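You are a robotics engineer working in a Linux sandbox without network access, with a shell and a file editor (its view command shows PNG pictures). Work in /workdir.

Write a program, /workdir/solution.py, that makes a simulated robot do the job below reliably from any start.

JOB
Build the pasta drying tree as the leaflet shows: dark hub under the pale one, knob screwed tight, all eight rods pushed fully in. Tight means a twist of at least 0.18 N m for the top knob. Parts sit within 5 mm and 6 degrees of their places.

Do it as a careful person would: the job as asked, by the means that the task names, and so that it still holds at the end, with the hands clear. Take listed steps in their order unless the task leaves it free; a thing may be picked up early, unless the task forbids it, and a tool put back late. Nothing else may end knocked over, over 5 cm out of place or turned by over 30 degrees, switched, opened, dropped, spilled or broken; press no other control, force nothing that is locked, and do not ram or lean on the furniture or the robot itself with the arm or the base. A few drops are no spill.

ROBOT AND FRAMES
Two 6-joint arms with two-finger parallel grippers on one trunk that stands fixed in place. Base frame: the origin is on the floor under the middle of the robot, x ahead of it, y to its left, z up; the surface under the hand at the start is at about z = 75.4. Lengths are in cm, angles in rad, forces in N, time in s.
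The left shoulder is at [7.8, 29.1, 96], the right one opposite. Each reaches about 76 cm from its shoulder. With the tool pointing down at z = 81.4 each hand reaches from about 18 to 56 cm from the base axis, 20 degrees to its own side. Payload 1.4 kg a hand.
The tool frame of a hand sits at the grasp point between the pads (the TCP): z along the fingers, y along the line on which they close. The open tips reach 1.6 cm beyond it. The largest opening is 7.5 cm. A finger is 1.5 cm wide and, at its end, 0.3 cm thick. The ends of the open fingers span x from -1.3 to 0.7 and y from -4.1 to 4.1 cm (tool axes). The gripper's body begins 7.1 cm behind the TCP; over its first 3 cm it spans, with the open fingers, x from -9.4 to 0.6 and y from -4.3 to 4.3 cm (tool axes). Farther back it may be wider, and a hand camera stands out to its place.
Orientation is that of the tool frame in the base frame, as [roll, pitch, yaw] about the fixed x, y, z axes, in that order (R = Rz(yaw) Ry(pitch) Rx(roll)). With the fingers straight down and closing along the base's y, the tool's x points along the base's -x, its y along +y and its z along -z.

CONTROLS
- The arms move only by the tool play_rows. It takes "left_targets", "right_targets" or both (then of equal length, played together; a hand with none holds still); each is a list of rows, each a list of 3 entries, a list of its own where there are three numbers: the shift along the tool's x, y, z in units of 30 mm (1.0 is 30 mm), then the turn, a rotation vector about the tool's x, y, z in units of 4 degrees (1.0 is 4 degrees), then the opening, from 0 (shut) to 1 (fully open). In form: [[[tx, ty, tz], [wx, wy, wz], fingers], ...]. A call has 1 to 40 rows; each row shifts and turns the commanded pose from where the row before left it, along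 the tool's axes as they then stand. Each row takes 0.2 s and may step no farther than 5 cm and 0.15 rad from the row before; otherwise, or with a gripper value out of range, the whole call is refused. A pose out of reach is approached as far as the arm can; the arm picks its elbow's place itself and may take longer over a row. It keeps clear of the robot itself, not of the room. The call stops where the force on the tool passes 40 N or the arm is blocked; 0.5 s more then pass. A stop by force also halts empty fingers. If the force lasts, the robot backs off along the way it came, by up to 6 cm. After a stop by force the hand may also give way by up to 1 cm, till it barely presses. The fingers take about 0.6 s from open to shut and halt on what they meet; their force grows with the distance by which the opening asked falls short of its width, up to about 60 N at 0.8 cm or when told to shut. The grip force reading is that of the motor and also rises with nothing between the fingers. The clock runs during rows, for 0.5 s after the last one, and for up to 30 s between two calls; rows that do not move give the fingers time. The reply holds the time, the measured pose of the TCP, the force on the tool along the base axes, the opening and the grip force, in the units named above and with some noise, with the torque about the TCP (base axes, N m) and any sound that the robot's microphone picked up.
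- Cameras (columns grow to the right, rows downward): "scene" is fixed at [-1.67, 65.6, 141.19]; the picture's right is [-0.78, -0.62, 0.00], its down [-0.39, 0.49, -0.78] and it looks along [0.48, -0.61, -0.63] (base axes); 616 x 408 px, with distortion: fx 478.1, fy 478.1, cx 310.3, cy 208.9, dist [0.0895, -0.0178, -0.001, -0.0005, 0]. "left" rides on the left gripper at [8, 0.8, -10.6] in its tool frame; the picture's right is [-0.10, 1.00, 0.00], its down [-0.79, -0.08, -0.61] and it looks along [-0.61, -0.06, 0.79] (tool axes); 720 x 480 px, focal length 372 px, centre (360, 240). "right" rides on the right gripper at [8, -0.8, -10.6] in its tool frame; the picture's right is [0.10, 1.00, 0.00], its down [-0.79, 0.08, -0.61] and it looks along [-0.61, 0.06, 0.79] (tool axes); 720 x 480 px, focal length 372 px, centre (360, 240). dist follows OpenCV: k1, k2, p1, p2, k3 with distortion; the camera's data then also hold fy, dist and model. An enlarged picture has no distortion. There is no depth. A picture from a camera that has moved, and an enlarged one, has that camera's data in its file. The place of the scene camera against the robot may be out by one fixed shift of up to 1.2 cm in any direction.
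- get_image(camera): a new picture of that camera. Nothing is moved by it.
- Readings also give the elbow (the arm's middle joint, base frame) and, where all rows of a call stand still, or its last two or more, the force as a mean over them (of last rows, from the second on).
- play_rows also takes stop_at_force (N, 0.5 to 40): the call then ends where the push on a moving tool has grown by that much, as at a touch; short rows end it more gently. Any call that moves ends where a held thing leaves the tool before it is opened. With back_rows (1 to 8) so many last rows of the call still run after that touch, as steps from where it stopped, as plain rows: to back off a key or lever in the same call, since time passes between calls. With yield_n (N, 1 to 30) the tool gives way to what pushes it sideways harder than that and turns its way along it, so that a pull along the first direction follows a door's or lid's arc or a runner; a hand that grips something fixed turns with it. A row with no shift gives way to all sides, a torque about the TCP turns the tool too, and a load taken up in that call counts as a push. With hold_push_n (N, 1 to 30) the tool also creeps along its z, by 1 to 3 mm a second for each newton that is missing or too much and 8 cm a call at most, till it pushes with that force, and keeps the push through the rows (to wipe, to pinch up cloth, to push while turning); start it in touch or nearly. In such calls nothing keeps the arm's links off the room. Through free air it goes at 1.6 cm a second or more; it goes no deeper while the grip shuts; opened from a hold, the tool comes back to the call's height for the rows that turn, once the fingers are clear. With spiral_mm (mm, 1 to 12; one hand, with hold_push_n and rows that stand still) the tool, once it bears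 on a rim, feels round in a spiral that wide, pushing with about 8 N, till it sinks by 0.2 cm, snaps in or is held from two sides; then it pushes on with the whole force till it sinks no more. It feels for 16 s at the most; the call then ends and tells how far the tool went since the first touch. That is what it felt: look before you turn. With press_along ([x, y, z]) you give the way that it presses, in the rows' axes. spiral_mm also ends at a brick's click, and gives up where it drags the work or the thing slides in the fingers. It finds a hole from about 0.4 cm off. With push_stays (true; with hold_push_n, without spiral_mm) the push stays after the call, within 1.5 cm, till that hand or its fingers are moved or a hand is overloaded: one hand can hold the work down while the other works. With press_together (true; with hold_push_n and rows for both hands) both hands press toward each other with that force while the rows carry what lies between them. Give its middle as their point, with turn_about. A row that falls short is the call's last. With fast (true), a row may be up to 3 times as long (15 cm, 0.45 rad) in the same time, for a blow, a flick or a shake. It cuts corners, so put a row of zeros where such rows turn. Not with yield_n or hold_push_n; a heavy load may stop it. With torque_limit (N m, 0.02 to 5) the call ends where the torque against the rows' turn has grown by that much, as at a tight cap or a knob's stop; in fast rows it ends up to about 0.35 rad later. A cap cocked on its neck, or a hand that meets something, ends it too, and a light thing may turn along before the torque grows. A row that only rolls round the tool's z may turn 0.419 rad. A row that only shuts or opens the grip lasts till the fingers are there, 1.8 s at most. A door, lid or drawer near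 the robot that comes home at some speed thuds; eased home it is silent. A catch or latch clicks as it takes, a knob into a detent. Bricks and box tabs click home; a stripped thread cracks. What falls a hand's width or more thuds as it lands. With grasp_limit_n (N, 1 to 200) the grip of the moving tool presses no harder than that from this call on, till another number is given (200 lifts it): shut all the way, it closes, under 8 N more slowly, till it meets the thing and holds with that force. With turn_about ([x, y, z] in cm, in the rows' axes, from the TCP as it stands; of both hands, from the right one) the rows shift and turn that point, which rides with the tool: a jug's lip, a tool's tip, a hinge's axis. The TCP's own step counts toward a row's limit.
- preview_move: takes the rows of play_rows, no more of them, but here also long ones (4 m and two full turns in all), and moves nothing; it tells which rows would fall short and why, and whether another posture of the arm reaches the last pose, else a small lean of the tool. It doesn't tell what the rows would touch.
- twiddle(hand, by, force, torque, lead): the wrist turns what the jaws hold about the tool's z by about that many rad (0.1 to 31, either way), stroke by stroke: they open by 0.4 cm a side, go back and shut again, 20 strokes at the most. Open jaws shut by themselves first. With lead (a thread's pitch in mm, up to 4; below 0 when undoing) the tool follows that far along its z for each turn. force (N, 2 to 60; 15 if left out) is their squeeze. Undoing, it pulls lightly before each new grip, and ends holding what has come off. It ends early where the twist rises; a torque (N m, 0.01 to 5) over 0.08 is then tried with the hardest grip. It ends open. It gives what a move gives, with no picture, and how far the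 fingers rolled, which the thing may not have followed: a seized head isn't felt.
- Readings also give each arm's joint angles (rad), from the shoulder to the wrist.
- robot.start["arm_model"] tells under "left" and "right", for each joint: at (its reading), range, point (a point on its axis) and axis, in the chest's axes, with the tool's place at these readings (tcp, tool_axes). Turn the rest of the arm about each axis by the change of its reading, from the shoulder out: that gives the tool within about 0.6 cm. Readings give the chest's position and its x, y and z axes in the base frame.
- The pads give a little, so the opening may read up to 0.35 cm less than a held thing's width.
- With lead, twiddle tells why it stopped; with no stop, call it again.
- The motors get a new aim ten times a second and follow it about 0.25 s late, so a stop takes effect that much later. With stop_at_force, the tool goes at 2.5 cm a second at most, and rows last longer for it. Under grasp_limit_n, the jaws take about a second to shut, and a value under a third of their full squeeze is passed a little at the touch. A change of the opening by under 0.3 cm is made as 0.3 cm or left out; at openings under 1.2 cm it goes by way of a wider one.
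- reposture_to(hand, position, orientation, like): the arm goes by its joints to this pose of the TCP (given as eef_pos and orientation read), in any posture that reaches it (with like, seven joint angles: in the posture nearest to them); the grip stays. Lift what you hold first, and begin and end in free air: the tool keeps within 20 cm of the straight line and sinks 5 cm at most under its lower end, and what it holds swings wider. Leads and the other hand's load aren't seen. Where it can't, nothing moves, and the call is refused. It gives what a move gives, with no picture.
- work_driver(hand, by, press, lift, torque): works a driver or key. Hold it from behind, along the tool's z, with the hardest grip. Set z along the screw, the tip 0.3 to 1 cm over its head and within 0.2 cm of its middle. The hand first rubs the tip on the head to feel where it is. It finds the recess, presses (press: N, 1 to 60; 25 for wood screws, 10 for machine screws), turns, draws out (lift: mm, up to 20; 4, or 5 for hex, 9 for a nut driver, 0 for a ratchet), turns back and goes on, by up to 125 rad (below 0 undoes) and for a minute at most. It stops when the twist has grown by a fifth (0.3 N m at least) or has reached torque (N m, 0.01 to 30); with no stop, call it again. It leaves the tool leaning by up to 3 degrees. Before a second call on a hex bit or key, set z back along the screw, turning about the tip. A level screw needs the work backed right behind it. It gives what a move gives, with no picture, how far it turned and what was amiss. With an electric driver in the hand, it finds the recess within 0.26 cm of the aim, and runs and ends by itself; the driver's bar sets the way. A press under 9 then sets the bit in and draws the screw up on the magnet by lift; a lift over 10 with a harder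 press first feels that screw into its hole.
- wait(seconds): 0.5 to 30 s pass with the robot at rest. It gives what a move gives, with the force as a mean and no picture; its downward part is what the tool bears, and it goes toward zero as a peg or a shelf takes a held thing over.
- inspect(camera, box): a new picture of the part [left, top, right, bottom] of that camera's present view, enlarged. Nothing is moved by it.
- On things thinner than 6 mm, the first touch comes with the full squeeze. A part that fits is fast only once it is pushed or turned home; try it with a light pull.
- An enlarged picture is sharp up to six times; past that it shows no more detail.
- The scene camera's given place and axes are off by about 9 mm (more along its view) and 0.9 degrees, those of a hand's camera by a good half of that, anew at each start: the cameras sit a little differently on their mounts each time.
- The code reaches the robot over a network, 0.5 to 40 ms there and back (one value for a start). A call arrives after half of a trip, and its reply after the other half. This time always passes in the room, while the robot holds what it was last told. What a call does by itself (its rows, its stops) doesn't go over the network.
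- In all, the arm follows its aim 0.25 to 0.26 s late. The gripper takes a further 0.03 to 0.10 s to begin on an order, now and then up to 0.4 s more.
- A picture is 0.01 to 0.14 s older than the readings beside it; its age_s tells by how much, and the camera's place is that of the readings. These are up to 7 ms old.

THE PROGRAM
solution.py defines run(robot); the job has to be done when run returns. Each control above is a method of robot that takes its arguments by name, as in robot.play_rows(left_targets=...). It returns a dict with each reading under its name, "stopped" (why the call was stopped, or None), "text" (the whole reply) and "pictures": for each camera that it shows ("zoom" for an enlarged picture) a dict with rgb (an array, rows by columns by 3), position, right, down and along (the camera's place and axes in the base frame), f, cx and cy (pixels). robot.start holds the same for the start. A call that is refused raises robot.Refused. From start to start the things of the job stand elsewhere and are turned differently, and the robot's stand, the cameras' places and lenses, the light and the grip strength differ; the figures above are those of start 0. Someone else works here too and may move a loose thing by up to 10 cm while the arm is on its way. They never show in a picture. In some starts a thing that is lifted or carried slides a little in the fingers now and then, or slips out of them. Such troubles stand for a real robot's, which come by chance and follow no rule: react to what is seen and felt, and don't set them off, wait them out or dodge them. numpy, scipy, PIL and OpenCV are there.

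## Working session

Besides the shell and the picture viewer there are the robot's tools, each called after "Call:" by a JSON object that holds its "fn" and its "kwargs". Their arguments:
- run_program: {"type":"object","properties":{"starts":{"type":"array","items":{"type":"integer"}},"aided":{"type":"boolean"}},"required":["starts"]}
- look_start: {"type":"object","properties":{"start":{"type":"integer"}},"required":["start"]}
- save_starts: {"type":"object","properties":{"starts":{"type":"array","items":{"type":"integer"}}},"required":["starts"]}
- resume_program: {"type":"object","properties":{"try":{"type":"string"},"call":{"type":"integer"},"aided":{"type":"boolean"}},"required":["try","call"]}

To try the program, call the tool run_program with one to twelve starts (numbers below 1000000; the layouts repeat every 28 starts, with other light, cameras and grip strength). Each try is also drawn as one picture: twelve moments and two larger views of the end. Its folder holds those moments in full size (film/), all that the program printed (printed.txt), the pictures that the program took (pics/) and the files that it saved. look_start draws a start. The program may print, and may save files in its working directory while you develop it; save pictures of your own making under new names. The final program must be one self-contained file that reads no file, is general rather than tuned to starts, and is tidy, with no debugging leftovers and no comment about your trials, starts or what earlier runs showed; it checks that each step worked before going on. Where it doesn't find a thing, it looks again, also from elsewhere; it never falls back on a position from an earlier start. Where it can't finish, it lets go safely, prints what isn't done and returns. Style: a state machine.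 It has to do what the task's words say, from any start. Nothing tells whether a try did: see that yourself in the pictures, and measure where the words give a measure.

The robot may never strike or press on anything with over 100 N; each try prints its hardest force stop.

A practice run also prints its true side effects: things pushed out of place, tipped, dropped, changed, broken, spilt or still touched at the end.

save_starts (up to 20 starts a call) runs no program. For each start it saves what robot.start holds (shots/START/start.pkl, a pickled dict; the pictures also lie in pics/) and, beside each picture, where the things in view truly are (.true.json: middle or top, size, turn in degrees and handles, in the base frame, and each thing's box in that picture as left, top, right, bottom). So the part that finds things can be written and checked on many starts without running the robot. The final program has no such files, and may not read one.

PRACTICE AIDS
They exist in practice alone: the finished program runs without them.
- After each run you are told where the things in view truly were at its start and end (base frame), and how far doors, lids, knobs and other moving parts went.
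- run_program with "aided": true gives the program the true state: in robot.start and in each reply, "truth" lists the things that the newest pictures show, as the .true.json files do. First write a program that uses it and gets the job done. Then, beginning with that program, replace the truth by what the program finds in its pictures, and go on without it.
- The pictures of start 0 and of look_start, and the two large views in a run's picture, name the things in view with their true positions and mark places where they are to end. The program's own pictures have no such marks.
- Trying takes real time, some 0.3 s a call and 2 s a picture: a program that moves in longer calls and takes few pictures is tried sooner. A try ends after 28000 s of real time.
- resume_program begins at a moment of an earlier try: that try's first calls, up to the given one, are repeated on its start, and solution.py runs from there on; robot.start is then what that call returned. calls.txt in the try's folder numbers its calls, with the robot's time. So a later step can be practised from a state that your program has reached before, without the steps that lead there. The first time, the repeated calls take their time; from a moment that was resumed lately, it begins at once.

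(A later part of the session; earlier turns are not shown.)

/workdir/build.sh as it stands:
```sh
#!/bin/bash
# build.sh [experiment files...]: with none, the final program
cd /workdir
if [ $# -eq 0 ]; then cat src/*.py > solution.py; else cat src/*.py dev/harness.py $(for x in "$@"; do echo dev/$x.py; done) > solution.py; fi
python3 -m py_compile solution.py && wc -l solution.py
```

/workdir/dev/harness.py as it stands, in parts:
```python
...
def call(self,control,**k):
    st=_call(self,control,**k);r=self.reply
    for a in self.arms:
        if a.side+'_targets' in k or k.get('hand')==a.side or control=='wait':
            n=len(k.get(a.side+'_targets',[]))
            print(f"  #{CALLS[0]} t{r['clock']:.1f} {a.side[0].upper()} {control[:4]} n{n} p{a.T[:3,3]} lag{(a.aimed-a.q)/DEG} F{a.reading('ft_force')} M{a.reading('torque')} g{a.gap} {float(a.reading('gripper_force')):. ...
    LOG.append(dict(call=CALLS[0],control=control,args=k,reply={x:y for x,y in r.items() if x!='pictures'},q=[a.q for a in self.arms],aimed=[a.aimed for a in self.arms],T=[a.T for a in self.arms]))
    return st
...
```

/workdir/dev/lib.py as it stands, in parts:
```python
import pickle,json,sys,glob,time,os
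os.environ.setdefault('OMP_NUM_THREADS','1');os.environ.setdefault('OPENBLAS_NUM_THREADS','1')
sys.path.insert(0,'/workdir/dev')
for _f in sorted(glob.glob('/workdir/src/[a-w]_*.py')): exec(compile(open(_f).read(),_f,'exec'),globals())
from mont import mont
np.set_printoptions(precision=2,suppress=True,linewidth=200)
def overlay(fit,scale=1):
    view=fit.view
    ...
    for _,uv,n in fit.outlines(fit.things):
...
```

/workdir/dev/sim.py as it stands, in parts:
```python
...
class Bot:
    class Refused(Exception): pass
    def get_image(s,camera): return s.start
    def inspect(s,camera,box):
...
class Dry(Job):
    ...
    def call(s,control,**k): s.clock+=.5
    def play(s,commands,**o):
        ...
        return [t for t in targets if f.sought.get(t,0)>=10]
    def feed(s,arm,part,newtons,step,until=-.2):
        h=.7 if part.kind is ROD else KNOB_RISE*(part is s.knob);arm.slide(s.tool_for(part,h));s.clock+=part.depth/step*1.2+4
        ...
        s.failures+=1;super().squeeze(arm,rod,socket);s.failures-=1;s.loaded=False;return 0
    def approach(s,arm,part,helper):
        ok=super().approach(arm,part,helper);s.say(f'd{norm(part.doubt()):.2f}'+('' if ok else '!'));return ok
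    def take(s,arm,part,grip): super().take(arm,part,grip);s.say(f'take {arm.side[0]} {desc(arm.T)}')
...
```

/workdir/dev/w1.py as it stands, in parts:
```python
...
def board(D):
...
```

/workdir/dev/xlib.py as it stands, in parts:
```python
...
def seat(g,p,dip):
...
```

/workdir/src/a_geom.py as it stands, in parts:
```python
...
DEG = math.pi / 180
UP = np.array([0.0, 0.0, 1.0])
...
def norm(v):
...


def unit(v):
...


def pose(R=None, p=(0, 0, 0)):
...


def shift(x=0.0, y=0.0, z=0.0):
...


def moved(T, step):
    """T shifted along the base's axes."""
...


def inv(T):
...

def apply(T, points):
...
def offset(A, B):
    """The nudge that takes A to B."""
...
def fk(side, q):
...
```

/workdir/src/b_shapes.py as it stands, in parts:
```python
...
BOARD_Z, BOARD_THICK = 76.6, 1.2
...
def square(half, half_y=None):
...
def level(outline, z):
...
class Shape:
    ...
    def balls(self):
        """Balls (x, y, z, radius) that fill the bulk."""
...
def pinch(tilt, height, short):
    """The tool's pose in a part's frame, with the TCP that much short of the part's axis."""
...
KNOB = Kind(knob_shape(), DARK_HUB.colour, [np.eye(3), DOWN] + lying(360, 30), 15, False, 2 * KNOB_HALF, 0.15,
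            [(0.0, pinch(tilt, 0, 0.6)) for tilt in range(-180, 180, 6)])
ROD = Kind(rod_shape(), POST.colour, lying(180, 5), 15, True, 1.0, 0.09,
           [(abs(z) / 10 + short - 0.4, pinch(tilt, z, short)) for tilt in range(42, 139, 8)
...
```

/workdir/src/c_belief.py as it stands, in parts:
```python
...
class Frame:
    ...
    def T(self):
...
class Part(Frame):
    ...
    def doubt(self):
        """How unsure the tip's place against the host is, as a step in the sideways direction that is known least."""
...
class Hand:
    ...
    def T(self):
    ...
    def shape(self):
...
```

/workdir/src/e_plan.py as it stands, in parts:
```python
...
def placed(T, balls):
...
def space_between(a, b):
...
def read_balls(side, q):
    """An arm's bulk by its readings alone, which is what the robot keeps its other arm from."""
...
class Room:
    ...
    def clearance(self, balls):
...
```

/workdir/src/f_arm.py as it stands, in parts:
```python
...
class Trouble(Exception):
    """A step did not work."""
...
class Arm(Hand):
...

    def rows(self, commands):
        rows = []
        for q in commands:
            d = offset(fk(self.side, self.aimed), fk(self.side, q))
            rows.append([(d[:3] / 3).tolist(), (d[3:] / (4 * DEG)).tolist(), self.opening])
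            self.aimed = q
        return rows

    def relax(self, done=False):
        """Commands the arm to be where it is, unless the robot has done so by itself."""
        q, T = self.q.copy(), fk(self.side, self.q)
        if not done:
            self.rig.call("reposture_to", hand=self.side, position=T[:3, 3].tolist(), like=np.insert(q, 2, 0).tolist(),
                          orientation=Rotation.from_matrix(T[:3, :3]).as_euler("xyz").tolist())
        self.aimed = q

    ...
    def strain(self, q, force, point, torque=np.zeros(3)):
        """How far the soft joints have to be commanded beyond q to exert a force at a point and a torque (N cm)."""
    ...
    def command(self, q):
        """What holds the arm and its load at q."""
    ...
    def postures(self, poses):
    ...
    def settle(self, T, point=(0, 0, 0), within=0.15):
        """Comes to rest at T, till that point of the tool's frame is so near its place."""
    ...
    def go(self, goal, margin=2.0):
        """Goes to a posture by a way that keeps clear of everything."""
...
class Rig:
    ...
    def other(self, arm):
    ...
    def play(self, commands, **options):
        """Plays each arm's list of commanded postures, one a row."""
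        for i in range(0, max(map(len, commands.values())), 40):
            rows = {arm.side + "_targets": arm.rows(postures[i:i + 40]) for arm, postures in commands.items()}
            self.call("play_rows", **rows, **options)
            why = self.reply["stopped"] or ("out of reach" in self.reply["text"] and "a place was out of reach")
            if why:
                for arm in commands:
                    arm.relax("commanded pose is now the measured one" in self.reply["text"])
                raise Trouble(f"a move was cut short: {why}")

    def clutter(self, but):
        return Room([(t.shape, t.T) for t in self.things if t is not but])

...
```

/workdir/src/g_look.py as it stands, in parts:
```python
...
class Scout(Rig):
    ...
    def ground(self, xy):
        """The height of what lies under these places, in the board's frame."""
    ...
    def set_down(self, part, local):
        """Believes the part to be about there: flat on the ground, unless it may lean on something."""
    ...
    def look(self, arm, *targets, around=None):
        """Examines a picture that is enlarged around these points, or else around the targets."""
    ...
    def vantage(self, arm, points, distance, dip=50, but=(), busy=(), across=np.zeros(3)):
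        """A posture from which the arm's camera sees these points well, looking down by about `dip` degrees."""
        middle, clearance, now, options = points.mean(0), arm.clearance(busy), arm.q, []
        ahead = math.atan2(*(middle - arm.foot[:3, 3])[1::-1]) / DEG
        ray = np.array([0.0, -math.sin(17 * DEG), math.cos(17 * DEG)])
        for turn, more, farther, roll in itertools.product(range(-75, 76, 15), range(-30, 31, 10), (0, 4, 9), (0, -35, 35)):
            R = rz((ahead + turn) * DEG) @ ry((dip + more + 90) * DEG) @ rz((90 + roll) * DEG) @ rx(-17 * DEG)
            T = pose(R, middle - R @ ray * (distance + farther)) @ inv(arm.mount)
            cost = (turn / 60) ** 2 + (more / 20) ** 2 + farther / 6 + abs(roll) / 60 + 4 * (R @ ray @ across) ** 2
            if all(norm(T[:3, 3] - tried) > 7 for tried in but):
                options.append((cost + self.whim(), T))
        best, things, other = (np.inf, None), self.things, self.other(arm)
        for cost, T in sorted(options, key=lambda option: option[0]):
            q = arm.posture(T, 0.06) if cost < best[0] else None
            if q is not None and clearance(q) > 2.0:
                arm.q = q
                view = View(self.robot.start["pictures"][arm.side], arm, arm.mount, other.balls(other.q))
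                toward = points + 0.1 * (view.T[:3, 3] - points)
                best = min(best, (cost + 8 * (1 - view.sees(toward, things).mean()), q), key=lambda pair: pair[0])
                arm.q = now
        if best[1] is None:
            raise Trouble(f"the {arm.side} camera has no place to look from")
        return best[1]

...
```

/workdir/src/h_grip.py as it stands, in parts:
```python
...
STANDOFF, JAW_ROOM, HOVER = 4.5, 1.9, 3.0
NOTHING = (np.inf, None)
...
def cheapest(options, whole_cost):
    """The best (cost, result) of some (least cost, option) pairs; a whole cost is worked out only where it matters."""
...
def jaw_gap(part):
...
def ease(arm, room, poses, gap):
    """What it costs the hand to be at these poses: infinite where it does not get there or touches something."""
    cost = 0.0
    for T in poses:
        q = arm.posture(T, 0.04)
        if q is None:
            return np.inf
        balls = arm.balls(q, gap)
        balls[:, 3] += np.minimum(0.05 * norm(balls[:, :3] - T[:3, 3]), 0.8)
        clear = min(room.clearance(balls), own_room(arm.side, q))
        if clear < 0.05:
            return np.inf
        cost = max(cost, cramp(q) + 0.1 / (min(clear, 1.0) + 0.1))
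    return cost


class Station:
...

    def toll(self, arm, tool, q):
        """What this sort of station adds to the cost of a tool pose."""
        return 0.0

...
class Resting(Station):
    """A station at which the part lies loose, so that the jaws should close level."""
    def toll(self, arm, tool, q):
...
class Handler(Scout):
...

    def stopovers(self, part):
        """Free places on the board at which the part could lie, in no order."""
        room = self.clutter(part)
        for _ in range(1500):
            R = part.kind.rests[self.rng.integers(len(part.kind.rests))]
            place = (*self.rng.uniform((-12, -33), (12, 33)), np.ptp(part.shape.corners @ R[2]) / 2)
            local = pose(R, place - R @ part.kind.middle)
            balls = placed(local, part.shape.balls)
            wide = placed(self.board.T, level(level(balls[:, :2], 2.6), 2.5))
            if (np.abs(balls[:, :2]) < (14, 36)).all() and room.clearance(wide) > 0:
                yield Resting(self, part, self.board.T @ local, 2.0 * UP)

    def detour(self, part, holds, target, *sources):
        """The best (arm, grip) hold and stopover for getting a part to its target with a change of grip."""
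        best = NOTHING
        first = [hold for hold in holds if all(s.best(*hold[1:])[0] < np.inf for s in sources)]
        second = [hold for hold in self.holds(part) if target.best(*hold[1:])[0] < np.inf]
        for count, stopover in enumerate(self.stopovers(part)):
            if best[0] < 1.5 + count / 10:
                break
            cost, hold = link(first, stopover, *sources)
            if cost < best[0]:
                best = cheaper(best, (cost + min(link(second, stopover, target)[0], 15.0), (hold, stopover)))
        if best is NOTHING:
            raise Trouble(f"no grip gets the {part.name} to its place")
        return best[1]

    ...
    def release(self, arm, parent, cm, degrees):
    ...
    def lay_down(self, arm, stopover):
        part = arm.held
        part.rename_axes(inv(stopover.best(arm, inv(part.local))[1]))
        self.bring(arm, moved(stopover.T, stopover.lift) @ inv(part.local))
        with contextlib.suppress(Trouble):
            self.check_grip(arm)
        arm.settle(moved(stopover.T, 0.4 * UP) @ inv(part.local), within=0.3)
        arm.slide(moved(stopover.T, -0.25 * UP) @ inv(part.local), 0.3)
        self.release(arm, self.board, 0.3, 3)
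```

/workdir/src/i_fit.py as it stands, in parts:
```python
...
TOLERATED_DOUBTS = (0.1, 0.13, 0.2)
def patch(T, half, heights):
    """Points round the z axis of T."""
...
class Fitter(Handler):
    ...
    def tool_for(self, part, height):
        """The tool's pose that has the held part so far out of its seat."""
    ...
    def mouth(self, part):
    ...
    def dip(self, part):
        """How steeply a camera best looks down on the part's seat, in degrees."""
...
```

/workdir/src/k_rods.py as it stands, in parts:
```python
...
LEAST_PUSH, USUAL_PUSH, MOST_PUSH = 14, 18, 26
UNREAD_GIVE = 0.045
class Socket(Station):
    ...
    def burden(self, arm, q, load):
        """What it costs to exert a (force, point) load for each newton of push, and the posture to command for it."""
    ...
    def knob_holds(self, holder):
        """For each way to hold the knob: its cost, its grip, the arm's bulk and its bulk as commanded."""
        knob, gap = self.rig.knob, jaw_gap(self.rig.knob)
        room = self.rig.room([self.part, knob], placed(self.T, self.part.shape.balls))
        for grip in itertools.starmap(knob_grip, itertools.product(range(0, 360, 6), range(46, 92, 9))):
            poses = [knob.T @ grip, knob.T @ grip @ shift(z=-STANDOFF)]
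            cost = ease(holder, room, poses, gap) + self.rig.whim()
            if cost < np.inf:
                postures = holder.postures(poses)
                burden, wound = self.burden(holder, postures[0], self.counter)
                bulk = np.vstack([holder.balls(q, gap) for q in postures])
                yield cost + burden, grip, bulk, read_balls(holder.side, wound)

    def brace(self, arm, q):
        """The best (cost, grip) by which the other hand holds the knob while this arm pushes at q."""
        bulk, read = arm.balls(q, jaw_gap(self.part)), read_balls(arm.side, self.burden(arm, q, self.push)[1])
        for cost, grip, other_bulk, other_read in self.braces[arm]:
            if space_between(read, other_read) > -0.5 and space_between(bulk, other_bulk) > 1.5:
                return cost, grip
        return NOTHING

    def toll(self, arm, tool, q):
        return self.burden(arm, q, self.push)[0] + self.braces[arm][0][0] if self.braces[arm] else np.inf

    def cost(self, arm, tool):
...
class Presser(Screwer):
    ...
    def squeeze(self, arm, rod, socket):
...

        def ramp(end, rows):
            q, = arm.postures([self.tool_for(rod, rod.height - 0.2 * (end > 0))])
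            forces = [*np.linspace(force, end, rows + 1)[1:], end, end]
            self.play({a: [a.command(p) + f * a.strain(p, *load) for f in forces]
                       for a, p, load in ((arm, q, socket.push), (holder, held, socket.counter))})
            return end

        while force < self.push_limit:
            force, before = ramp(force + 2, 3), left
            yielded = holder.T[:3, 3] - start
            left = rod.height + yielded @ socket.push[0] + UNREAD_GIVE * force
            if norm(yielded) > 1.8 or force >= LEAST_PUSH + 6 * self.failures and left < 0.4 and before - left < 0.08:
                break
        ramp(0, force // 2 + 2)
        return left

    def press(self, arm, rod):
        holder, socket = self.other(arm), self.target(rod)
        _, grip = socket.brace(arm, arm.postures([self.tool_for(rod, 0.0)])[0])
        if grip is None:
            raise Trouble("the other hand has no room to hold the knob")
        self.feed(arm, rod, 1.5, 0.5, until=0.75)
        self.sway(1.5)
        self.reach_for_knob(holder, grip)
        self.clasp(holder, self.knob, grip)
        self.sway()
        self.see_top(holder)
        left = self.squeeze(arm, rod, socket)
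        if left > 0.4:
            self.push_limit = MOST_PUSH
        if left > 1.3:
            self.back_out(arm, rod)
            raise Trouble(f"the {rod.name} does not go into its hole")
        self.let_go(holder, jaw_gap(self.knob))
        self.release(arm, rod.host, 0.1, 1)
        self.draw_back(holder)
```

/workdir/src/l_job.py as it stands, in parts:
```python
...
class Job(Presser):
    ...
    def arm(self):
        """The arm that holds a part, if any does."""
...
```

```bash
cd /workdir; cat > dev/ed.py <<'E'
def sub(f,a,b):
    f=f if '/' in f else __import__('glob').glob(f'/workdir/src/{f}_*.py')[0]
    s=open(f).read();assert a in s,(f,a);open(f,'w').write(s.replace(a,b,1))
def between(f,a,b,new):
    """replaces from the start of a up to (not including) b"""
    f=f if '/' in f else __import__('glob').glob(f'/workdir/src/{f}_*.py')[0]
    s=open(f).read();i=s.index(a);j=s.index(b,i+1) if b else len(s);open(f,'w').write(s[:i]+new+s[j:])
E
cd dev; python3 - <<'E'
from ed import *
between('i','    def approach(','    def feed(','''    def approach(self, arm, part, tolerated):
        """Moves the part's tip to just before the mouth of its seat. Returns whether the cameras agree on that."""
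        for _ in range(4):
            goal = self.tool_for(part, part.depth + 0.6)
            arm.settle(goal, apply(part.local, part.kind.tip))
            seen, around = self.look(arm, part, part.host, around=[]), patch(self.mouth(part), 2.5, (-4, 5))
            seen += self.look(self.other(arm), part, part.host, around=around)
            if norm(part.doubt()) > TOLERATED_DOUBTS[0]:
                seen += self.look(None, part, part.host, around=around)
            if len(set(seen)) < 2:
                break
            if norm(offset(goal, self.tool_for(part, part.depth + 0.6))[:3]) < 0.25:
                return norm(part.doubt()) < tolerated
        return False

    def align(self, arm, part):
        """Lines the part up before its seat; the other hand's camera watches, from another side if doubt remains."""
        helper, seated, tried = self.other(arm), self.tool_for(part, 0.0), []
        busy = arm.postures([seated, self.tool_for(part, part.depth / 2), seated @ shift(z=-STANDOFF)])
        across, found = self.mouth(part)[:3, 3] - (arm.T @ arm.mount)[:3, 3], False
        for tolerated in TOLERATED_DOUBTS:
            with contextlib.suppress(Trouble):
                points = patch(self.mouth(part), 1.5, (-1, 2))
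                helper.go(self.vantage(helper, points, 18, self.dip(part), but=tried, busy=busy, across=unit(across)))
                tried.append(helper.T[:3, 3])
            found |= part.host in self.look(helper, part.host, part, around=patch(self.mouth(part), 3, (-7, 7)))
            if found and self.approach(arm, part, tolerated):
                return
            across = part.doubt()
        raise Trouble(f"the {part.name} could not be lined up")

''')
sub('g','(0, 4, 9), (0, -35, 35)','(0, 4, 9, 16), (0, -35, 35)')
between('h','    def stopovers(','    def detour(','''    def stopovers(self, part):
        """Free places on the board or the table at which the part could lie, in no order."""
        room = self.clutter(part)
        for _ in range(1500):
            R = part.kind.rests[self.rng.integers(len(part.kind.rests))]
            xy = apply(inv(self.board.T), self.rng.uniform((27, -25, BOARD_Z), (55, 25, BOARD_Z)))[:2]
            local = pose(R, (*xy, np.ptp(part.shape.corners @ R[2]) / 2) - R @ part.kind.middle)
            under = self.ground((apply(local, part.shape.corners)[:, None, :2] + square(0.8)).reshape(-1, 2))
            wide = level(level(placed(local, part.shape.balls)[:, :2], 2.6), 2.5)
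            if np.ptp(under) == 0 and room.clearance(placed(self.board.T, wide)) > 0:
                yield Resting(self, part, self.board.T @ moved(local, under[0] * UP), 2.0 * UP)

''')
sub('h','''        self.release(arm, self.board, 0.3, 3)
''','''        self.release(arm, self.board, 0.3, 3)
        self.set_down(part, inv(self.board.T) @ stopover.T)
''')
sub('h','''        balls[:, 3] += np.minimum(0.05 * norm(balls[:, :3] - T[:3, 3]), 0.8)
''','''        balls[:, 3] += np.minimum(0.05 * norm(balls[:, :3] - T[:3, 3]), 0.8) / (1 + arm.rig.failures)
''')
sub('b','''            [(0.0, pinch(tilt, 0, 0.6)) for tilt in range(-180, 180, 6)])''','''            [(0.0, pinch(tilt, 0, 0.6)) for tilt in range(-180, 180, 6)]
            + [(1.0, pinch(tilt, -0.6, 1.1)) for tilt in range(126, 148, 3)])''')
sub('./sim.py','def approach(s,arm,part,helper):\n        ok=super().approach(arm,part,helper)','def approach(s,arm,part,tol):\n        ok=super().approach(arm,part,tol)')
E
cat > all.sh <<'E'
#!/bin/bash
# all.sh "[layouts A]" "[layouts B]" seed
cd /workdir/dev; (timeout 575 python3 sim.py "$1" $3 > /tmp/s1.txt 2>&1 &  timeout 575 python3 sim.py "$2" $3 > /tmp/s2.txt 2>&1; wait)
cut -c1-${W:-220} /tmp/s1.txt /tmp/s2.txt | grep -E 'LAY|TROUBLE|SELF-[1-9]|LIMIT|NO|UNSEEN|Error|\[[0-9]{2}s|d0.[12][0-9]!? (push|seat)'
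E
chmod +x all.sh; ./all.sh [24,27,15,16] [21,2,0,4] 0
```

```text
 dark h take l az-0t42r0 LAY[ 35.07 -12.93] take r az30t45r0 LAY[44.42  9.41] take l az-15t9r0 d0.04 seat1 0.05 [6s]
 pale h take l az-0t42r0 LAY[ 30.63 -16.12] take r az-60t36r-180 LAY[ 31.01 -16.43] take r az-170t0r130 d0.03 seat1 0.04 [8s]
 rod 3    45 take l az0t16r0 d0.08 push l az-27t62r-81 z-0 hold az60t82r0 SELF-1.0 SELF-1.1 SELF-0.9 SELF-1.0 seat1 0.07 [3s]
 rod 7   -45 take r az-0t16r0 d0.05 push r az27t62r81 z-0 hold az-60t82r0 SELF-1.1 SELF-1.0 SELF-1.1 SELF-1.0 SELF-1.2 seat1 0.07 [4s]
 rod 4   135 take l az-0t48r0 d0.05 push l az-69t55r-38 z0 hold az18t91r0 SELF-1.0 SELF-0.9 SELF-1.0 SELF-1.3 SELF-0.9 SELF-1.1 SELF-1.2 SELF-1.0 seat1 0.06 [4s]
 rod 8  -135 take r az-0t48r0 d0.06 push r az78t62r54 z0 hold az-24t91r0 SELF-1.0 SELF-1.1 SELF-1.0 seat1 0.05 [4s]
LAYOUT 24 (58, 3) FINISH  troubles 0 clock 1203 pics 134 cpu 47
 dark h take l az-0t42r0 LAY[ 27.24 -19.3 ] take l az-90t48r0 d0.04 seat1 0.05 [1s]
 pale h take l az-0t42r0 LAY[ 30.69 -18.57] take l az-60t48r0 d0.03 seat1 0.04 [2s]
 knob   take r az18t41r23 LAY[27.21 22.23] take l az-90t6r180 d0.03 seat1 0.04 screw l 18 az38t70r0 seat1 0.04 [4s]
 rod 4   135 take l az-0t48r0 d0.05 push l az-69t55r-38 z0 hold az18t91r0 SELF-1.0 SELF-1.1 SELF-0.9 SELF-1.0 seat1 0.06 [5s]
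 rod 8  -135 take r az-0t48r0 d0.06 push r az83t70r67 z0 hold az0t64r0 SELF-1.0 SELF-0.9 seat1 0.05 [5s]
LAYOUT 27 [53.0, 8.0] FINISH  troubles 0 clock 1159 pics 134 cpu 45
 rod 2    90 take l az58t0r58 d0.19! d0.13! d0.11 push l az0t60r-90 z0 hold az72t91r0 seat1 0.05 [6s]
 rod 5   -90 take r az-0t48r0 d0.04 push r az90t48r0 z-1 hold az-48t82r0 SELF-1.1 SELF-1.0 seat1 0.08 [7s]
 rod 6   180 take l az0t32r0 d0.05 push l az-54t65r-73 z0 hold az30t82r0 SELF-0.9 SELF-1.2 SELF-1.0 seat1 0.05 [7s]
LAYOUT 15 [43.0, 13.0] FINISH  troubles 0 clock 1086 pics 130 cpu 51
 dark h take l az-0t42r0 LAY[ 27.24 -19.3 ] take l az-90t48r0 d0.04 seat1 0.05 [2s]
 pale h take l az-0t42r0 LAY[ 30.69 -18.57] take l az-60t48r0 d0.03 seat1 0.04 [2s]
 knob   take r az-15t48r0 LAY[32.43 14.75] take l az-90t48r0 d0.03 seat1 0.04 screw l 17 az38t70r0 seat1 0.04 [4s]
 rod 4   135 take l az-0t48r0 d0.05 push l az-69t55r-38 z0 hold az18t91r0 SELF-1.0 SELF-1.1 SELF-0.9 SELF-1.0 seat1 0.06 [4s]
 rod 8  -135 take r az-0t48r0 d0.06 push r az83t70r67 z0 hold az0t64r0 SELF-1.0 SELF-0.9 seat1 0.05 [4s]
LAYOUT 16 [53.0, 8.0] FINISH  troubles 0 clock 1169 pics 137 cpu 46
 rod 4   135 take l az-0t48r0 d0.04 push l az-58t50r-20 z0 hold az18t91r0 SELF-1.0 SELF-0.9 SELF-1.0 SELF-0.9 SELF-1.0 seat1 0.06 [4s]
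LAYOUT 21 [48.0, 13.0] FINISH  troubles 0 clock 1070 pics 121 cpu 42
 dark h take l az0t39r0 LAY[52.96 17.9 ] take r az40t48r0 d0.04 seat1 0.06 [2s]
 knob   take r az-0t42r0 LAY[ 53.42 -22.81] take r az-0t6r0 d0.04 seat1 0.04 screw r 18 az95t52r0 seat1 0.04 [4s]
 rod 6   180 take r az-0t24r0 d0.04 push r az63t63r77 z0 hold az-24t73r0 SELF-1.0 SELF-0.9 seat1 0.06 [5s]
 rod 8  -135 take r az0t48r0 d0.04 push r az69t54r38 z-1 hold az-24t82r0 SELF-1.2 SELF-0.9 seat1 0.06 [5s]
LAYOUT 2 [43.0, -7.0] FINISH  troubles 0 clock 1119 pics 127 cpu 51
 rod 2    90 take l az146t0r146 d0.13! d0.10 push l az0t75r90 z0 hold az78t73r0 seat1 0.06 [5s]
 rod 4   135 take l az-0t48r0 d0.05 push l az-69t54r-38 z0 hold az18t91r0 SELF-1.1 seat1 0.06 [5s]
LAYOUT 0 [48.0, 8.0] FINISH  troubles 0 clock 1078 pics 128 cpu 48
 knob   take r az-0t36r0 LAY[ 46.43 -15.85] take r az168t0r78 d0.04 seat1 0.04 screw l 18 az18t58r0 seat1 0.04 [5s]
LAYOUT 4 [38.0, -2.0] FINISH  troubles 0 clock 1087 pics 127 cpu 51
```

```bash
cd /workdir/dev; python3 - <<'E'
from ed import *
between('k','    def brace(','    def toll(','''    def brace(self, arm, q):
        """The best (cost, grip) by which the other hand holds the knob while this arm pushes at q."""
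        bulk, read = arm.balls(q, jaw_gap(self.part)), read_balls(arm.side, self.burden(arm, q, self.push)[1])

        def whole_cost(cost, option):
            grip, other_bulk, other_read = option
            space = min(space_between(read, other_read) + 0.5, space_between(bulk, other_bulk) - 1.5)
            return (cost + 0.4 * max(0.0, 2.0 - space), grip) if space > 0 else NOTHING
        return cheapest(self.braces[arm], whole_cost)

''')
sub('k','yield cost + burden, grip, bulk, read_balls(holder.side, wound)','yield cost + burden, (grip, bulk, read_balls(holder.side, wound))')
between('k','        def ramp(end, rows):','    def press(','''        def ramp(end, rows):
            q, = arm.postures([self.tool_for(rod, rod.height - 0.2 * (end > 0))])
            forces = [*np.linspace(force, end, rows + 1)[1:], end, end]
            return {a: [a.command(p) + f * a.strain(p, *load) for f in forces]
                    for a, p, load in ((arm, q, socket.push), (holder, held, socket.counter))}

        while force < self.push_limit and self.in_reach(ramp(force + 2, 3)):
            self.play(ramp(force + 2, 3))
            force, before, yielded = force + 2, left, holder.T[:3, 3] - start
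            left = rod.height + yielded @ socket.push[0] + UNREAD_GIVE * force
            if norm(yielded) > 1.8 or force >= LEAST_PUSH + 6 * self.failures and left < 0.4 and before - left < 0.08:
                break
        self.play(ramp(0, force // 2 + 2))
        return left

''')
between('f','    def rows(self, commands):','    def relax(','''    def rows(self, commands):
        poses = [fk(self.side, q) for q in (self.aimed, *commands)]
        steps = [offset(a, b) for a, b in zip(poses, poses[1:])]
        return [[(d[:3] / 3).tolist(), (d[3:] / (4 * DEG)).tolist(), self.opening] for d in steps]

''')
sub('f','''            self.call("play_rows", **rows, **options)
''','''            self.call("play_rows", **rows, **options)
            for arm, postures in commands.items():
                arm.aimed = postures[i:i + 40][-1]
''')
sub('f','''    def clutter(self, but):''','''    def in_reach(self, commands):
        rows = {arm.side + "_targets": arm.rows(postures) for arm, postures in commands.items()}
        return "fall short" not in self.robot.preview_move(**rows)["text"]

    def clutter(self, but):''')
sub('./sim.py',"    def get_image(s,camera)","    def preview_move(s,**k): return dict(text='')\n    def get_image(s,camera)")
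sub('./harness.py',"lag{(a.aimed-a.q)/DEG} ","")
sub('./harness.py',"print(f\"  #{CALLS[0]} t{r['clock']:.1f}","print(f\"  #{CALLS[0]} t{r['clock']:.1f}")
E
python3 - <<'E'
import pickle,re,collections
D=pickle.load(open('/workdir/runs/023_start24/probe.pkl','rb'))
c=collections.Counter(re.sub(r'[-0-9.]+','#',d[2])[:300] for d in D)
for k,v in c.most_common(4): print(v,k)
E
./all.sh [24] [2] 1; cd ..; ./build.sh xj
```

```text
612 every row is in reach
23 left hand would fall short: row # (row #: the arm would meet the other arm; short by # cm and # rad; another posture of the arm reaches the last pose)
right hand would fall short: row # (row #: the arm would meet the other arm; short by # cm and # rad; another posture of the arm reaches the last pos
20 left hand would fall short: row #, # (row #: the arm would meet the other arm; short by # cm and # rad; another posture of the arm reaches the last pose)
right hand would fall short: row # (row #: the arm would meet the other arm; short by # cm and # rad; another posture of the arm reaches the last 
17 left hand would fall short: row #, # (row #: the arm would meet the other arm; short by # cm and # rad; another posture of the arm reaches the last pose)
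 dark h take l az-0t42r0 LAY[ 35.07 -12.93] take r az30t48r0 LAY[36.58 15.63] take l az0t3r0 d0.04 seat1 0.05 [7s]
 pale h take l az-0t42r0 LAY[46.49 10.72] take l az-150t3r-180 d0.03 seat1 0.04 [5s]
LAYOUT 24 (58, 3) FINISH  troubles 0 clock 1169 pics 131 cpu 51
 dark h take l az0t39r0 LAY[52.96 17.9 ] take r az40t48r0 d0.04 seat1 0.06 [2s]
 knob   take r az-0t30r0 LAY[ 53.42 -22.81] take r az-0t6r0 d0.04 seat1 0.04 screw r 18 az95t52r0 seat1 0.04 [4s]
LAYOUT 2 [43.0, -7.0] FINISH  troubles 0 clock 1112 pics 126 cpu 57
2335 solution.py
```

Call:
{"fn": "run_program", "kwargs": {"starts": [46,28,52,55,30,43,54,39], "aided": true}}

```text
start 46: the program ran to its end; ended at 1625 s after 924 calls; force stops 0; side effects: none; picture: runs/024_start46/film.png
truly, at the start (base frame, cm): square post middle [52.0, -29.0, 90.8], turned -90.0 degrees; dark hub middle [52.0, 26.0, 78.0], turned -90.0 degrees; drying rod middle [36.0, 24.5, 78.1], turned 0.0 degrees; drying rod middle [36.0, 28.7, 78.1], turned 0.0 degrees; drying rod middle [36.0, 32.9, 78.1], turned 0.0 degrees; drying rod middle [36.0, 37.1, 78.1], turned 0.0 degrees; pale hub middle [52.0, 35.5, 78.0], turned -90.0 degrees; drying rod middle [36.0, -18.5, 78.1], turned 0.0 degrees; drying rod middle [36.0, -22.7, 78.1], turned 0.0 degrees; drying rod middle [36.0, -26.9, 78.1], turned 0.0 degrees; drying rod middle [36.0, -31.1, 78.1], turned 0.0 degrees; top knob middle [49.4, -22.2, 78.2], turned -14.0 degrees; marble base middle [43.0, 3.0, 78.9], turned -90.0 degrees; blue work board middle [42.0, 3.0, 77.5], turned -90.0 degrees
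truly, at the end (base frame, cm): square post middle [43.0, 3.0, 92.0], turned -90.0 degrees; dark hub middle [43.0, 3.0, 100.7], turned -90.0 degrees; drying rod middle [43.1, 12.1, 100.6], turned -90.0 degrees; drying rod middle [34.0, 3.2, 100.7], turned -1.0 degrees; drying rod middle [49.3, 9.5, 103.4], turned 46.0 degrees; drying rod middle [36.6, 9.5, 103.6], turned -45.0 degrees; pale hub middle [43.0, 3.0, 103.5], turned -135.0 degrees; drying rod middle [52.1, 2.9, 100.6], turned -1.0 degrees; drying rod middle [42.9, -6.0, 100.6], turned -91.0 degrees; drying rod middle [49.4, -3.4, 103.4], turned -45.0 degrees; drying rod middle [36.6, -3.4, 103.5], turned 45.0 degrees; top knob middle [43.0, 3.0, 106.5], turned 51.0 degrees; marble base middle [43.0, 3.0, 78.9], turned -90.0 degrees; blue work board middle [42.0, 3.0, 77.5], turned -90.0 degrees
26.37 -30.47 101.46] F[-2.9  0.1 -4.5] M[ 0.02 -0.08 -0.07] g5.07 0   
................................................................................................................................................................................................................................................................................................................................................................................................................................................................................................................................................................................................................................................................................................................................................................................................................................................................................................................................................................................................................................................................................................................................................................................................................................................................................................................................................................................................................................................................................................................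................................................................................................................................................................................................................................................................................................................................................................................................................................................................................................................................................................................................................................................................................................................................................................................................................................................................................................................................................................................
wall 4304 cpu 237 calls 924

start 28: the program ran to its end; ended at 1189 s after 565 calls; force stops 0; side effects: pasta rod is still touched; picture: runs/024_start28/film.png
truly, at the start (base frame, cm): square post middle [57.0, -24.0, 90.8], turned -90.0 degrees; dark hub middle [57.0, 31.0, 78.0], turned -90.0 degrees; drying rod middle [41.0, 29.5, 78.1], turned 0.0 degrees; drying rod middle [41.0, 33.7, 78.1], turned 0.0 degrees; drying rod middle [41.0, 37.9, 78.1], turned 0.0 degrees; drying rod middle [41.0, 42.1, 78.1], turned 0.0 degrees; pale hub middle [57.0, 40.5, 78.0], turned -90.0 degrees; drying rod middle [41.0, -13.5, 78.1], turned 0.0 degrees; drying rod middle [41.0, -17.7, 78.1], turned 0.0 degrees; drying rod middle [41.0, -21.9, 78.1], turned 0.0 degrees; drying rod middle [41.0, -26.1, 78.1],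 turned 0.0 degrees; top knob middle [49.5, -9.5, 78.2], turned -70.0 degrees; marble base middle [48.0, 8.0, 78.9], turned -90.0 degrees; blue work board middle [47.0, 8.0, 77.5], turned -90.0 degrees
truly, at the end (base frame, cm): square post middle [48.8, 8.1, 92.0], turned -95.0 degrees; dark hub middle [49.0, 7.9, 100.7], turned -96.0 degrees; drying rod middle [49.4, 18.6, 100.9], turned -89.0 degrees; drying rod middle [41.0, 33.7, 78.1], turned 0.0 degrees; drying rod middle [41.0, 37.9, 78.1], turned 0.0 degrees; drying rod middle [41.0, 42.1, 78.1], turned 0.0 degrees; pale hub middle [49.0, 7.8, 103.5], turned -141.0 degrees; drying rod middle [58.0, 6.8, 100.5], turned -7.0 degrees; drying rod middle [48.0, -1.1, 100.5], turned 84.0 degrees; drying rod middle [41.0, -21.9, 78.1], turned 0.0 degrees; drying rod middle [41.0, -26.1, 78.1], turned 0.0 degrees; top knob middle [49.1, 7.8, 106.5], turned -80.0 degrees; marble base middle [48.6, 8.3, 78.9], turned -95.0 degrees; blue work board middle [47.0, 8.0, 77.5], turned -90.0 degrees; pasta tree leaflet middle [77.5, 8.0, 88.7], turned -90.0 degrees
p[ 27.12 -30.72 101.31] F[0.  0.7 1.1] M[-0.04  0.04 -0.04] g2.86 0   
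................................................................................................................................................................................................................................................................................................................................................................................................................................................................................................................................................................................................................................................................................................................................................................................................................................................................................................................................................................................................................................................................................................................................................................................................................................................................................................................................................................................................................................................................................................................................................................................................................................................................................................................................................................................................................................................................................................................................................................................................................................................................................................................................................................................................................................................................................................................................................................................................................................................................................................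
wall 3338 cpu 336 calls 565

start 52: the program ran to its end; ended at 2064 s after 931 calls; force stops 0; side effects: pasta hub on the floor; picture: runs/024_start52/film.png
truly, at the start (base frame, cm): square post middle [67.0, -29.0, 90.8], turned -90.0 degrees; dark hub middle [67.0, 26.0, 78.0], turned -90.0 degrees; drying rod middle [51.0, 24.5, 78.1], turned 0.0 degrees; drying rod middle [51.0, 28.7, 78.1], turned 0.0 degrees; drying rod middle [51.0, 32.9, 78.1], turned 0.0 degrees; drying rod middle [51.0, 37.1, 78.1], turned 0.0 degrees; pale hub middle [67.0, 35.5, 78.0], turned -90.0 degrees; drying rod middle [51.0, -18.5, 78.1], turned 0.0 degrees; drying rod middle [51.0, -22.7, 78.1], turned 0.0 degrees; drying rod middle [51.0, -26.9, 78.1], turned 0.0 degrees; drying rod middle [51.0, -31.1, 78.1], turned 0.0 degrees; top knob middle [44.7, -36.5, 77.6], turned 131.0 degrees
truly, at the end (base frame, cm): square post middle [58.0, 3.0, 92.0], turned -90.0 degrees; dark hub middle [58.0, 3.0, 100.7], turned 90.0 degrees; drying rod middle [51.0, 24.5, 78.1], turned 0.0 degrees; drying rod middle [51.0, 28.7, 78.1], turned 0.0 degrees; drying rod middle [51.0, 32.9, 78.1], turned 0.0 degrees; drying rod middle [51.0, 37.1, 78.1], turned 0.0 degrees; pale hub middle [27.2, 12.8, 3.2], turned 0.0 degrees; drying rod middle [51.0, -18.5, 78.1], turned 0.0 degrees; drying rod middle [51.0, -22.7, 78.1], turned 0.0 degrees; drying rod middle [51.0, -26.9, 78.1], turned 0.0 degrees; drying rod middle [51.0, -31.1, 78.1], turned 0.0 degrees; top knob middle [44.7, -36.5, 77.6], turned 131.0 degrees
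p[ 27.42 -31.44 101.21] F[-1.  -0.9 -4.2] M[0.01 0.02 0.02] g7.49 0   
.........................................................................................................................................................................................................................................................................................................................................................................................................................................................................................................................................................................................................................................................................................................................................................................................................................................................................................................................................................................................................................................................................................................................................................................................................................................................................................................................................................................................................................................................................................................................................................................................................................................................................................................................................................................................................................................................................................................................................................................................................................................................................................................................................................................................................................................................................................................................................................................................................................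.......................................................................
wall 3574 cpu 804 calls 931

start 55: the program ran to its end; ended at 1523 s after 700 calls; force stops 0; side effects: pasta hub on the floor; picture: runs/024_start55/film.png
truly, at the start (base frame, cm): square post middle [62.0, -24.0, 90.8], turned -90.0 degrees; dark hub middle [62.0, 31.0, 78.0], turned -90.0 degrees; drying rod middle [46.0, 29.5, 78.1], turned 0.0 degrees; drying rod middle [46.0, 33.7, 78.1], turned 0.0 degrees; drying rod middle [46.0, 37.9, 78.1], turned 0.0 degrees; drying rod middle [46.0, 42.1, 78.1], turned 0.0 degrees; pale hub middle [62.0, 40.5, 78.0], turned -90.0 degrees; drying rod middle [46.0, -13.5, 78.1], turned 0.0 degrees; drying rod middle [46.0, -17.7, 78.1], turned 0.0 degrees; drying rod middle [46.0, -21.9, 78.1], turned 0.0 degrees; drying rod middle [46.0, -26.1, 78.1], turned 0.0 degrees; top knob middle [70.4, -12.6, 77.0], turned -86.0 degrees
truly, at the end (base frame, cm): square post middle [53.0, 8.0, 92.0], turned -90.0 degrees; dark hub middle [53.0, 8.0, 100.7], turned -90.0 degrees; drying rod middle [46.0, 29.5, 78.1], turned 0.0 degrees; drying rod middle [46.0, 33.7, 78.1], turned 0.0 degrees; drying rod middle [46.0, 37.9, 78.1], turned 0.0 degrees; drying rod middle [46.0, 42.1, 78.1], turned 0.0 degrees; drying rod middle [46.0, -13.5, 78.1], turned 0.0 degrees; drying rod middle [46.0, -17.7, 78.1], turned 0.0 degrees; drying rod middle [46.0, -21.9, 78.1], turned 0.0 degrees; drying rod middle [46.0, -26.1, 78.1], turned 0.0 degrees; top knob middle [70.4, -12.6, 77.0], turned -86.0 degrees; marble base middle [53.0, 8.0, 78.9], turned -90.0 degrees; blue work board middle [52.0, 8.0, 77.5], turned -90.0 degrees
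27.03 -31.06 101.26] F[-0.7  1.9 -1.3] M[-0.02 -0.03 -0.04] g7.51 0   
.........................................................................................................................................................................................................................................................................................................................................................................................................................................................................................................................................................................................................................................................................................................................................................................................................................................................................................................................................................................................................................................................................................................................................................................................................................................................................................................................................................................................................................................................................................................................................................................................................................................................................................................................................................................................................................................................................................................................................................................................................................................................................................................................................................................................................................................................................................................................................................................................................................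.......................................................................
wall 2758 cpu 550 calls 700

start 30: the program ran to its end; ended at 1456 s after 716 calls; force stops 0; side effects: pasta rod is still touched; picture: runs/024_start30/film.png
truly, at the start (base frame, cm): square post middle [52.0, -39.0, 90.8], turned -90.0 degrees; dark hub middle [52.0, 16.0, 78.0], turned -90.0 degrees; drying rod middle [36.0, 14.5, 78.1], turned 0.0 degrees; drying rod middle [36.0, 18.7, 78.1], turned 0.0 degrees; drying rod middle [36.0, 22.9, 78.1], turned 0.0 degrees; drying rod middle [36.0, 27.1, 78.1], turned 0.0 degrees; pale hub middle [52.0, 25.5, 78.0], turned -90.0 degrees; drying rod middle [36.0, -28.5, 78.1], turned 0.0 degrees; drying rod middle [36.0, -32.7, 78.1], turned 0.0 degrees; drying rod middle [36.0, -36.9, 78.1], turned 0.0 degrees; drying rod middle [36.0, -41.1, 78.1], turned 0.0 degrees; top knob middle [60.3, -26.6, 77.0], turned -88.0 degrees; marble base middle [43.0, -7.0, 78.9], turned -90.0 degrees; blue work board middle [42.0, -7.0, 77.5], turned -90.0 degrees
truly, at the end (base frame, cm): square post middle [43.4, -7.6, 92.0], turned -90.0 degrees; dark hub middle [43.5, -7.9, 100.7], turned -91.0 degrees; drying rod middle [43.7, 1.2, 101.1], turned -91.0 degrees; drying rod middle [36.0, 18.6, 78.1], turned 0.0 degrees; drying rod middle [36.0, 22.8, 78.1], turned 0.0 degrees; drying rod middle [36.0, 27.0, 78.1], turned 0.0 degrees; pale hub middle [43.6, -7.9, 103.5], turned -45.0 degrees; drying rod middle [52.6, -7.9, 100.5], turned 0.0 degrees; drying rod middle [36.0, -32.8, 78.1], turned 0.0 degrees; drying rod middle [36.0, -37.0, 78.1], turned 0.0 degrees; drying rod middle [36.0, -41.2, 78.1], turned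 0.0 degrees; top knob middle [43.7, -8.0, 106.5], turned -56.0 degrees; marble base middle [43.2, -7.4, 78.9], turned -90.0 degrees; blue work board middle [42.0, -7.1, 77.5], turned -90.0 degrees; pasta tree leaflet middle [72.5, -7.0, 88.7], turned -90.0 degrees
25.76 -32.04 100.67] F[ 0.4  0.1 -0.9] M[ 0.01 -0.04  0.  ] g4.99 0   
...............................................................................................................................................................................................................................................................................................................................................................................................................................................................................................................................................................................................................................................................................................................................................................................................................................................................................................................................................................................................................................................................................................................................................................................................................................................................................................................................................................................................................................................................................................................................................................................................................................................................................................................................................................................................................................................................................................................................................................................................................................................................................................................................................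.................................................................................................................................................................................................................................................................................................................................................
wall 4325 cpu 432 calls 716

start 43: the program ran to its end; ended at 1038 s after 550 calls; force stops 0; side effects: none; picture: runs/024_start43/film.png
truly, at the start (base frame, cm): square post middle [52.0, -19.0, 90.8], turned -90.0 degrees; dark hub middle [52.0, 36.0, 78.0], turned -90.0 degrees; drying rod middle [36.0, 34.5, 78.1], turned 0.0 degrees; drying rod middle [36.0, 38.7, 78.1], turned 0.0 degrees; drying rod middle [36.0, 42.9, 78.1], turned 0.0 degrees; drying rod middle [36.0, 47.1, 78.1], turned 0.0 degrees; pale hub middle [52.0, 45.5, 78.0], turned -90.0 degrees; drying rod middle [36.0, -8.5, 78.1], turned 0.0 degrees; drying rod middle [36.0, -12.7, 78.1], turned 0.0 degrees; drying rod middle [36.0, -16.9, 78.1], turned 0.0 degrees; drying rod middle [36.0, -21.1, 78.1], turned 0.0 degrees; top knob middle [48.5, -14.1, 78.2], turned 129.0 degrees; marble base middle [43.0, 13.0, 78.9], turned -90.0 degrees; blue work board middle [42.0, 13.0, 77.5], turned -90.0 degrees
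truly, at the end (base frame, cm): square post middle [43.0, 13.0, 92.0], turned 0.0 degrees; dark hub middle [43.0, 13.0, 100.7], turned -91.0 degrees; drying rod middle [62.3, 23.8, 75.9], turned 90.0 degrees; drying rod middle [36.0, 38.7, 78.1], turned 0.0 degrees; drying rod middle [36.0, 42.9, 78.1], turned 0.0 degrees; drying rod middle [36.0, 47.1, 78.1], turned 0.0 degrees; pale hub middle [43.0, 13.0, 103.5], turned -136.0 degrees; drying rod middle [52.1, 12.8, 100.7], turned -1.0 degrees; drying rod middle [36.0, -12.7, 78.1], turned 0.0 degrees; drying rod middle [36.0, -16.9, 78.1], turned 0.0 degrees; drying rod middle [36.0, -21.1, 78.1], turned 0.0 degrees; top knob middle [43.0, 13.0, 106.5], turned 141.0 degrees; marble base middle [43.0, 13.0, 78.9], turned -90.0 degrees; blue work board middle [42.0, 13.0, 77.5], turned -90.0 degrees
26.09 -30.73 101.06] F[-0.5 -0.2 -0.1] M[-0.02  0.01  0.02] g5.08 0   
.....................................................................................................................................................................................................................................................................................................................................................................................................................................................................................................................................................................................................................................................................................................................................................................................................................................................................................................................................................................................................................................................................................................................................................................................................................................................................................................................................................................................................................................................................................................................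...........................................................................................................................................................................................................................................................................................................................................................................................................................................................................................................................................................................................................................................................................................................................................................................................................................................................................................................................................................................
wall 2260 cpu 236 calls 550

start 54: the program ran to its end; ended at 1953 s after 1132 calls; force stops 0; side effects: none; picture: runs/024_start54/film.png
truly, at the start (base frame, cm): square post middle [47.0, -29.0, 90.8], turned -90.0 degrees; dark hub middle [47.0, 26.0, 78.0], turned -90.0 degrees; drying rod middle [31.0, 24.5, 78.1], turned 0.0 degrees; drying rod middle [31.0, 28.7, 78.1], turned 0.0 degrees; drying rod middle [31.0, 32.9, 78.1], turned 0.0 degrees; drying rod middle [31.0, 37.1, 78.1], turned 0.0 degrees; pale hub middle [47.0, 35.5, 78.0], turned -90.0 degrees; drying rod middle [31.0, -18.5, 78.1], turned 0.0 degrees; drying rod middle [31.0, -22.7, 78.1], turned 0.0 degrees; drying rod middle [31.0, -26.9, 78.1], turned 0.0 degrees; drying rod middle [31.0, -31.1, 78.1], turned 0.0 degrees; top knob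 middle [25.8, -36.5, 77.6], turned -113.0 degrees; marble base middle [38.0, 3.0, 78.9], turned -90.0 degrees; blue work board middle [37.0, 3.0, 77.5], turned -90.0 degrees
truly, at the end (base frame, cm): square post middle [38.1, 3.0, 92.0], turned 0.0 degrees; dark hub middle [38.1, 3.0, 100.7], turned -90.0 degrees; drying rod middle [38.1, 12.0, 100.6], turned 90.0 degrees; drying rod middle [29.0, 2.8, 100.6], turned 1.0 degrees; drying rod middle [44.4, 9.4, 103.4], turned 46.0 degrees; drying rod middle [31.6, 9.3, 103.5], turned -45.0 degrees; pale hub middle [38.1, 3.0, 103.5], turned -135.0 degrees; drying rod middle [47.1, 2.9, 100.6], turned -1.0 degrees; drying rod middle [38.1, -6.1, 100.6], turned 90.0 degrees; drying rod middle [44.4, -3.5, 103.5], turned -45.0 degrees; drying rod middle [31.6, -3.4, 103.5], turned 45.0 degrees; top knob middle [38.0, 3.0, 106.5], turned 179.0 degrees; marble base middle [38.1, 3.0, 78.9], turned -90.0 degrees; blue work board middle [37.0, 3.0, 77.5], turned -90.0 degrees
[ 26.21 -31.38 100.82] F[2.  1.3 1.4] M[-0.02  0.06  0.05] g2.88 0   
......................................................................................................................................................................................................................................................................................................................................................................................................................................................................................................................................................................................................................................................................................................................................................................................................................................................................................................................................................................................................................................................................................................................................................................................................................................................................................................................................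..........................................................................................................................................................................................................................................................................................................................................................................................................................................................................................................................................................................................................................................................................................................................................................................................................................................................................................................................................................................................................................................................................................................................................................
wall 4824 cpu 306 calls 1132

start 39: the program ran to its end; ended at 2007 s after 1134 calls; force stops 0; side effects: none; picture: runs/024_start39/film.png
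truly, at the start (base frame, cm): square post middle [47.0, -39.0, 90.8], turned -90.0 degrees; dark hub middle [47.0, 16.0, 78.0], turned -90.0 degrees; drying rod middle [31.0, 14.5, 78.1], turned 0.0 degrees; drying rod middle [31.0, 18.7, 78.1], turned 0.0 degrees; drying rod middle [31.0, 22.9, 78.1], turned 0.0 degrees; drying rod middle [31.0, 27.1, 78.1], turned 0.0 degrees; pale hub middle [47.0, 25.5, 78.0], turned -90.0 degrees; drying rod middle [31.0, -28.5, 78.1], turned 0.0 degrees; drying rod middle [31.0, -32.7, 78.1], turned 0.0 degrees; drying rod middle [31.0, -36.9, 78.1], turned 0.0 degrees; drying rod middle [31.0, -41.1, 78.1], turned 0.0 degrees; marble base middle [38.0, -7.0, 78.9], turned -90.0 degrees
truly, at the end (base frame, cm): square post middle [38.0, -7.0, 92.0], turned -90.0 degrees; dark hub middle [38.1, -7.0, 100.7], turned -90.0 degrees; drying rod middle [38.0, 2.1, 100.7], turned -90.0 degrees; drying rod middle [44.4, -0.6, 103.4], turned 45.0 degrees; drying rod middle [31.0, 27.1, 78.1], turned 0.0 degrees; pale hub middle [38.0, -7.0, 103.5], turned -135.0 degrees; drying rod middle [47.1, -7.1, 100.6], turned -1.0 degrees; drying rod middle [37.9, -16.0, 100.6], turned -91.0 degrees; drying rod middle [44.4, -13.5, 103.2], turned -45.0 degrees; drying rod middle [31.0, -41.1, 78.1], turned 0.0 degrees; top knob middle [38.1, -7.0, 106.5], turned -10.0 degrees; marble base middle [38.1, -7.0, 78.9], turned -90.0 degrees; blue work board middle [37.0, -7.0, 77.5], turned -90.0 degrees
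6.91 -30.87 101.06] F[-2.4  0.3 -2. ] M[ 0.03 -0.05  0.  ] g2.87 0   
..........................................................................................................................................................................................................................................................................................................................................................................................................................................................................................................................................................................................................................................................................................................................................................................................................................................................................................................................................................................................................................................................................................................................................................................................................................................................................................................................................................................................................................................................................................................................................................................................................................................................................................................................................................................................................................................................................................................................................................................................................................................................................................................................................................................................................................................................................................................................................................................................................................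......................................................................
wall 4753 cpu 406 calls 1134
```

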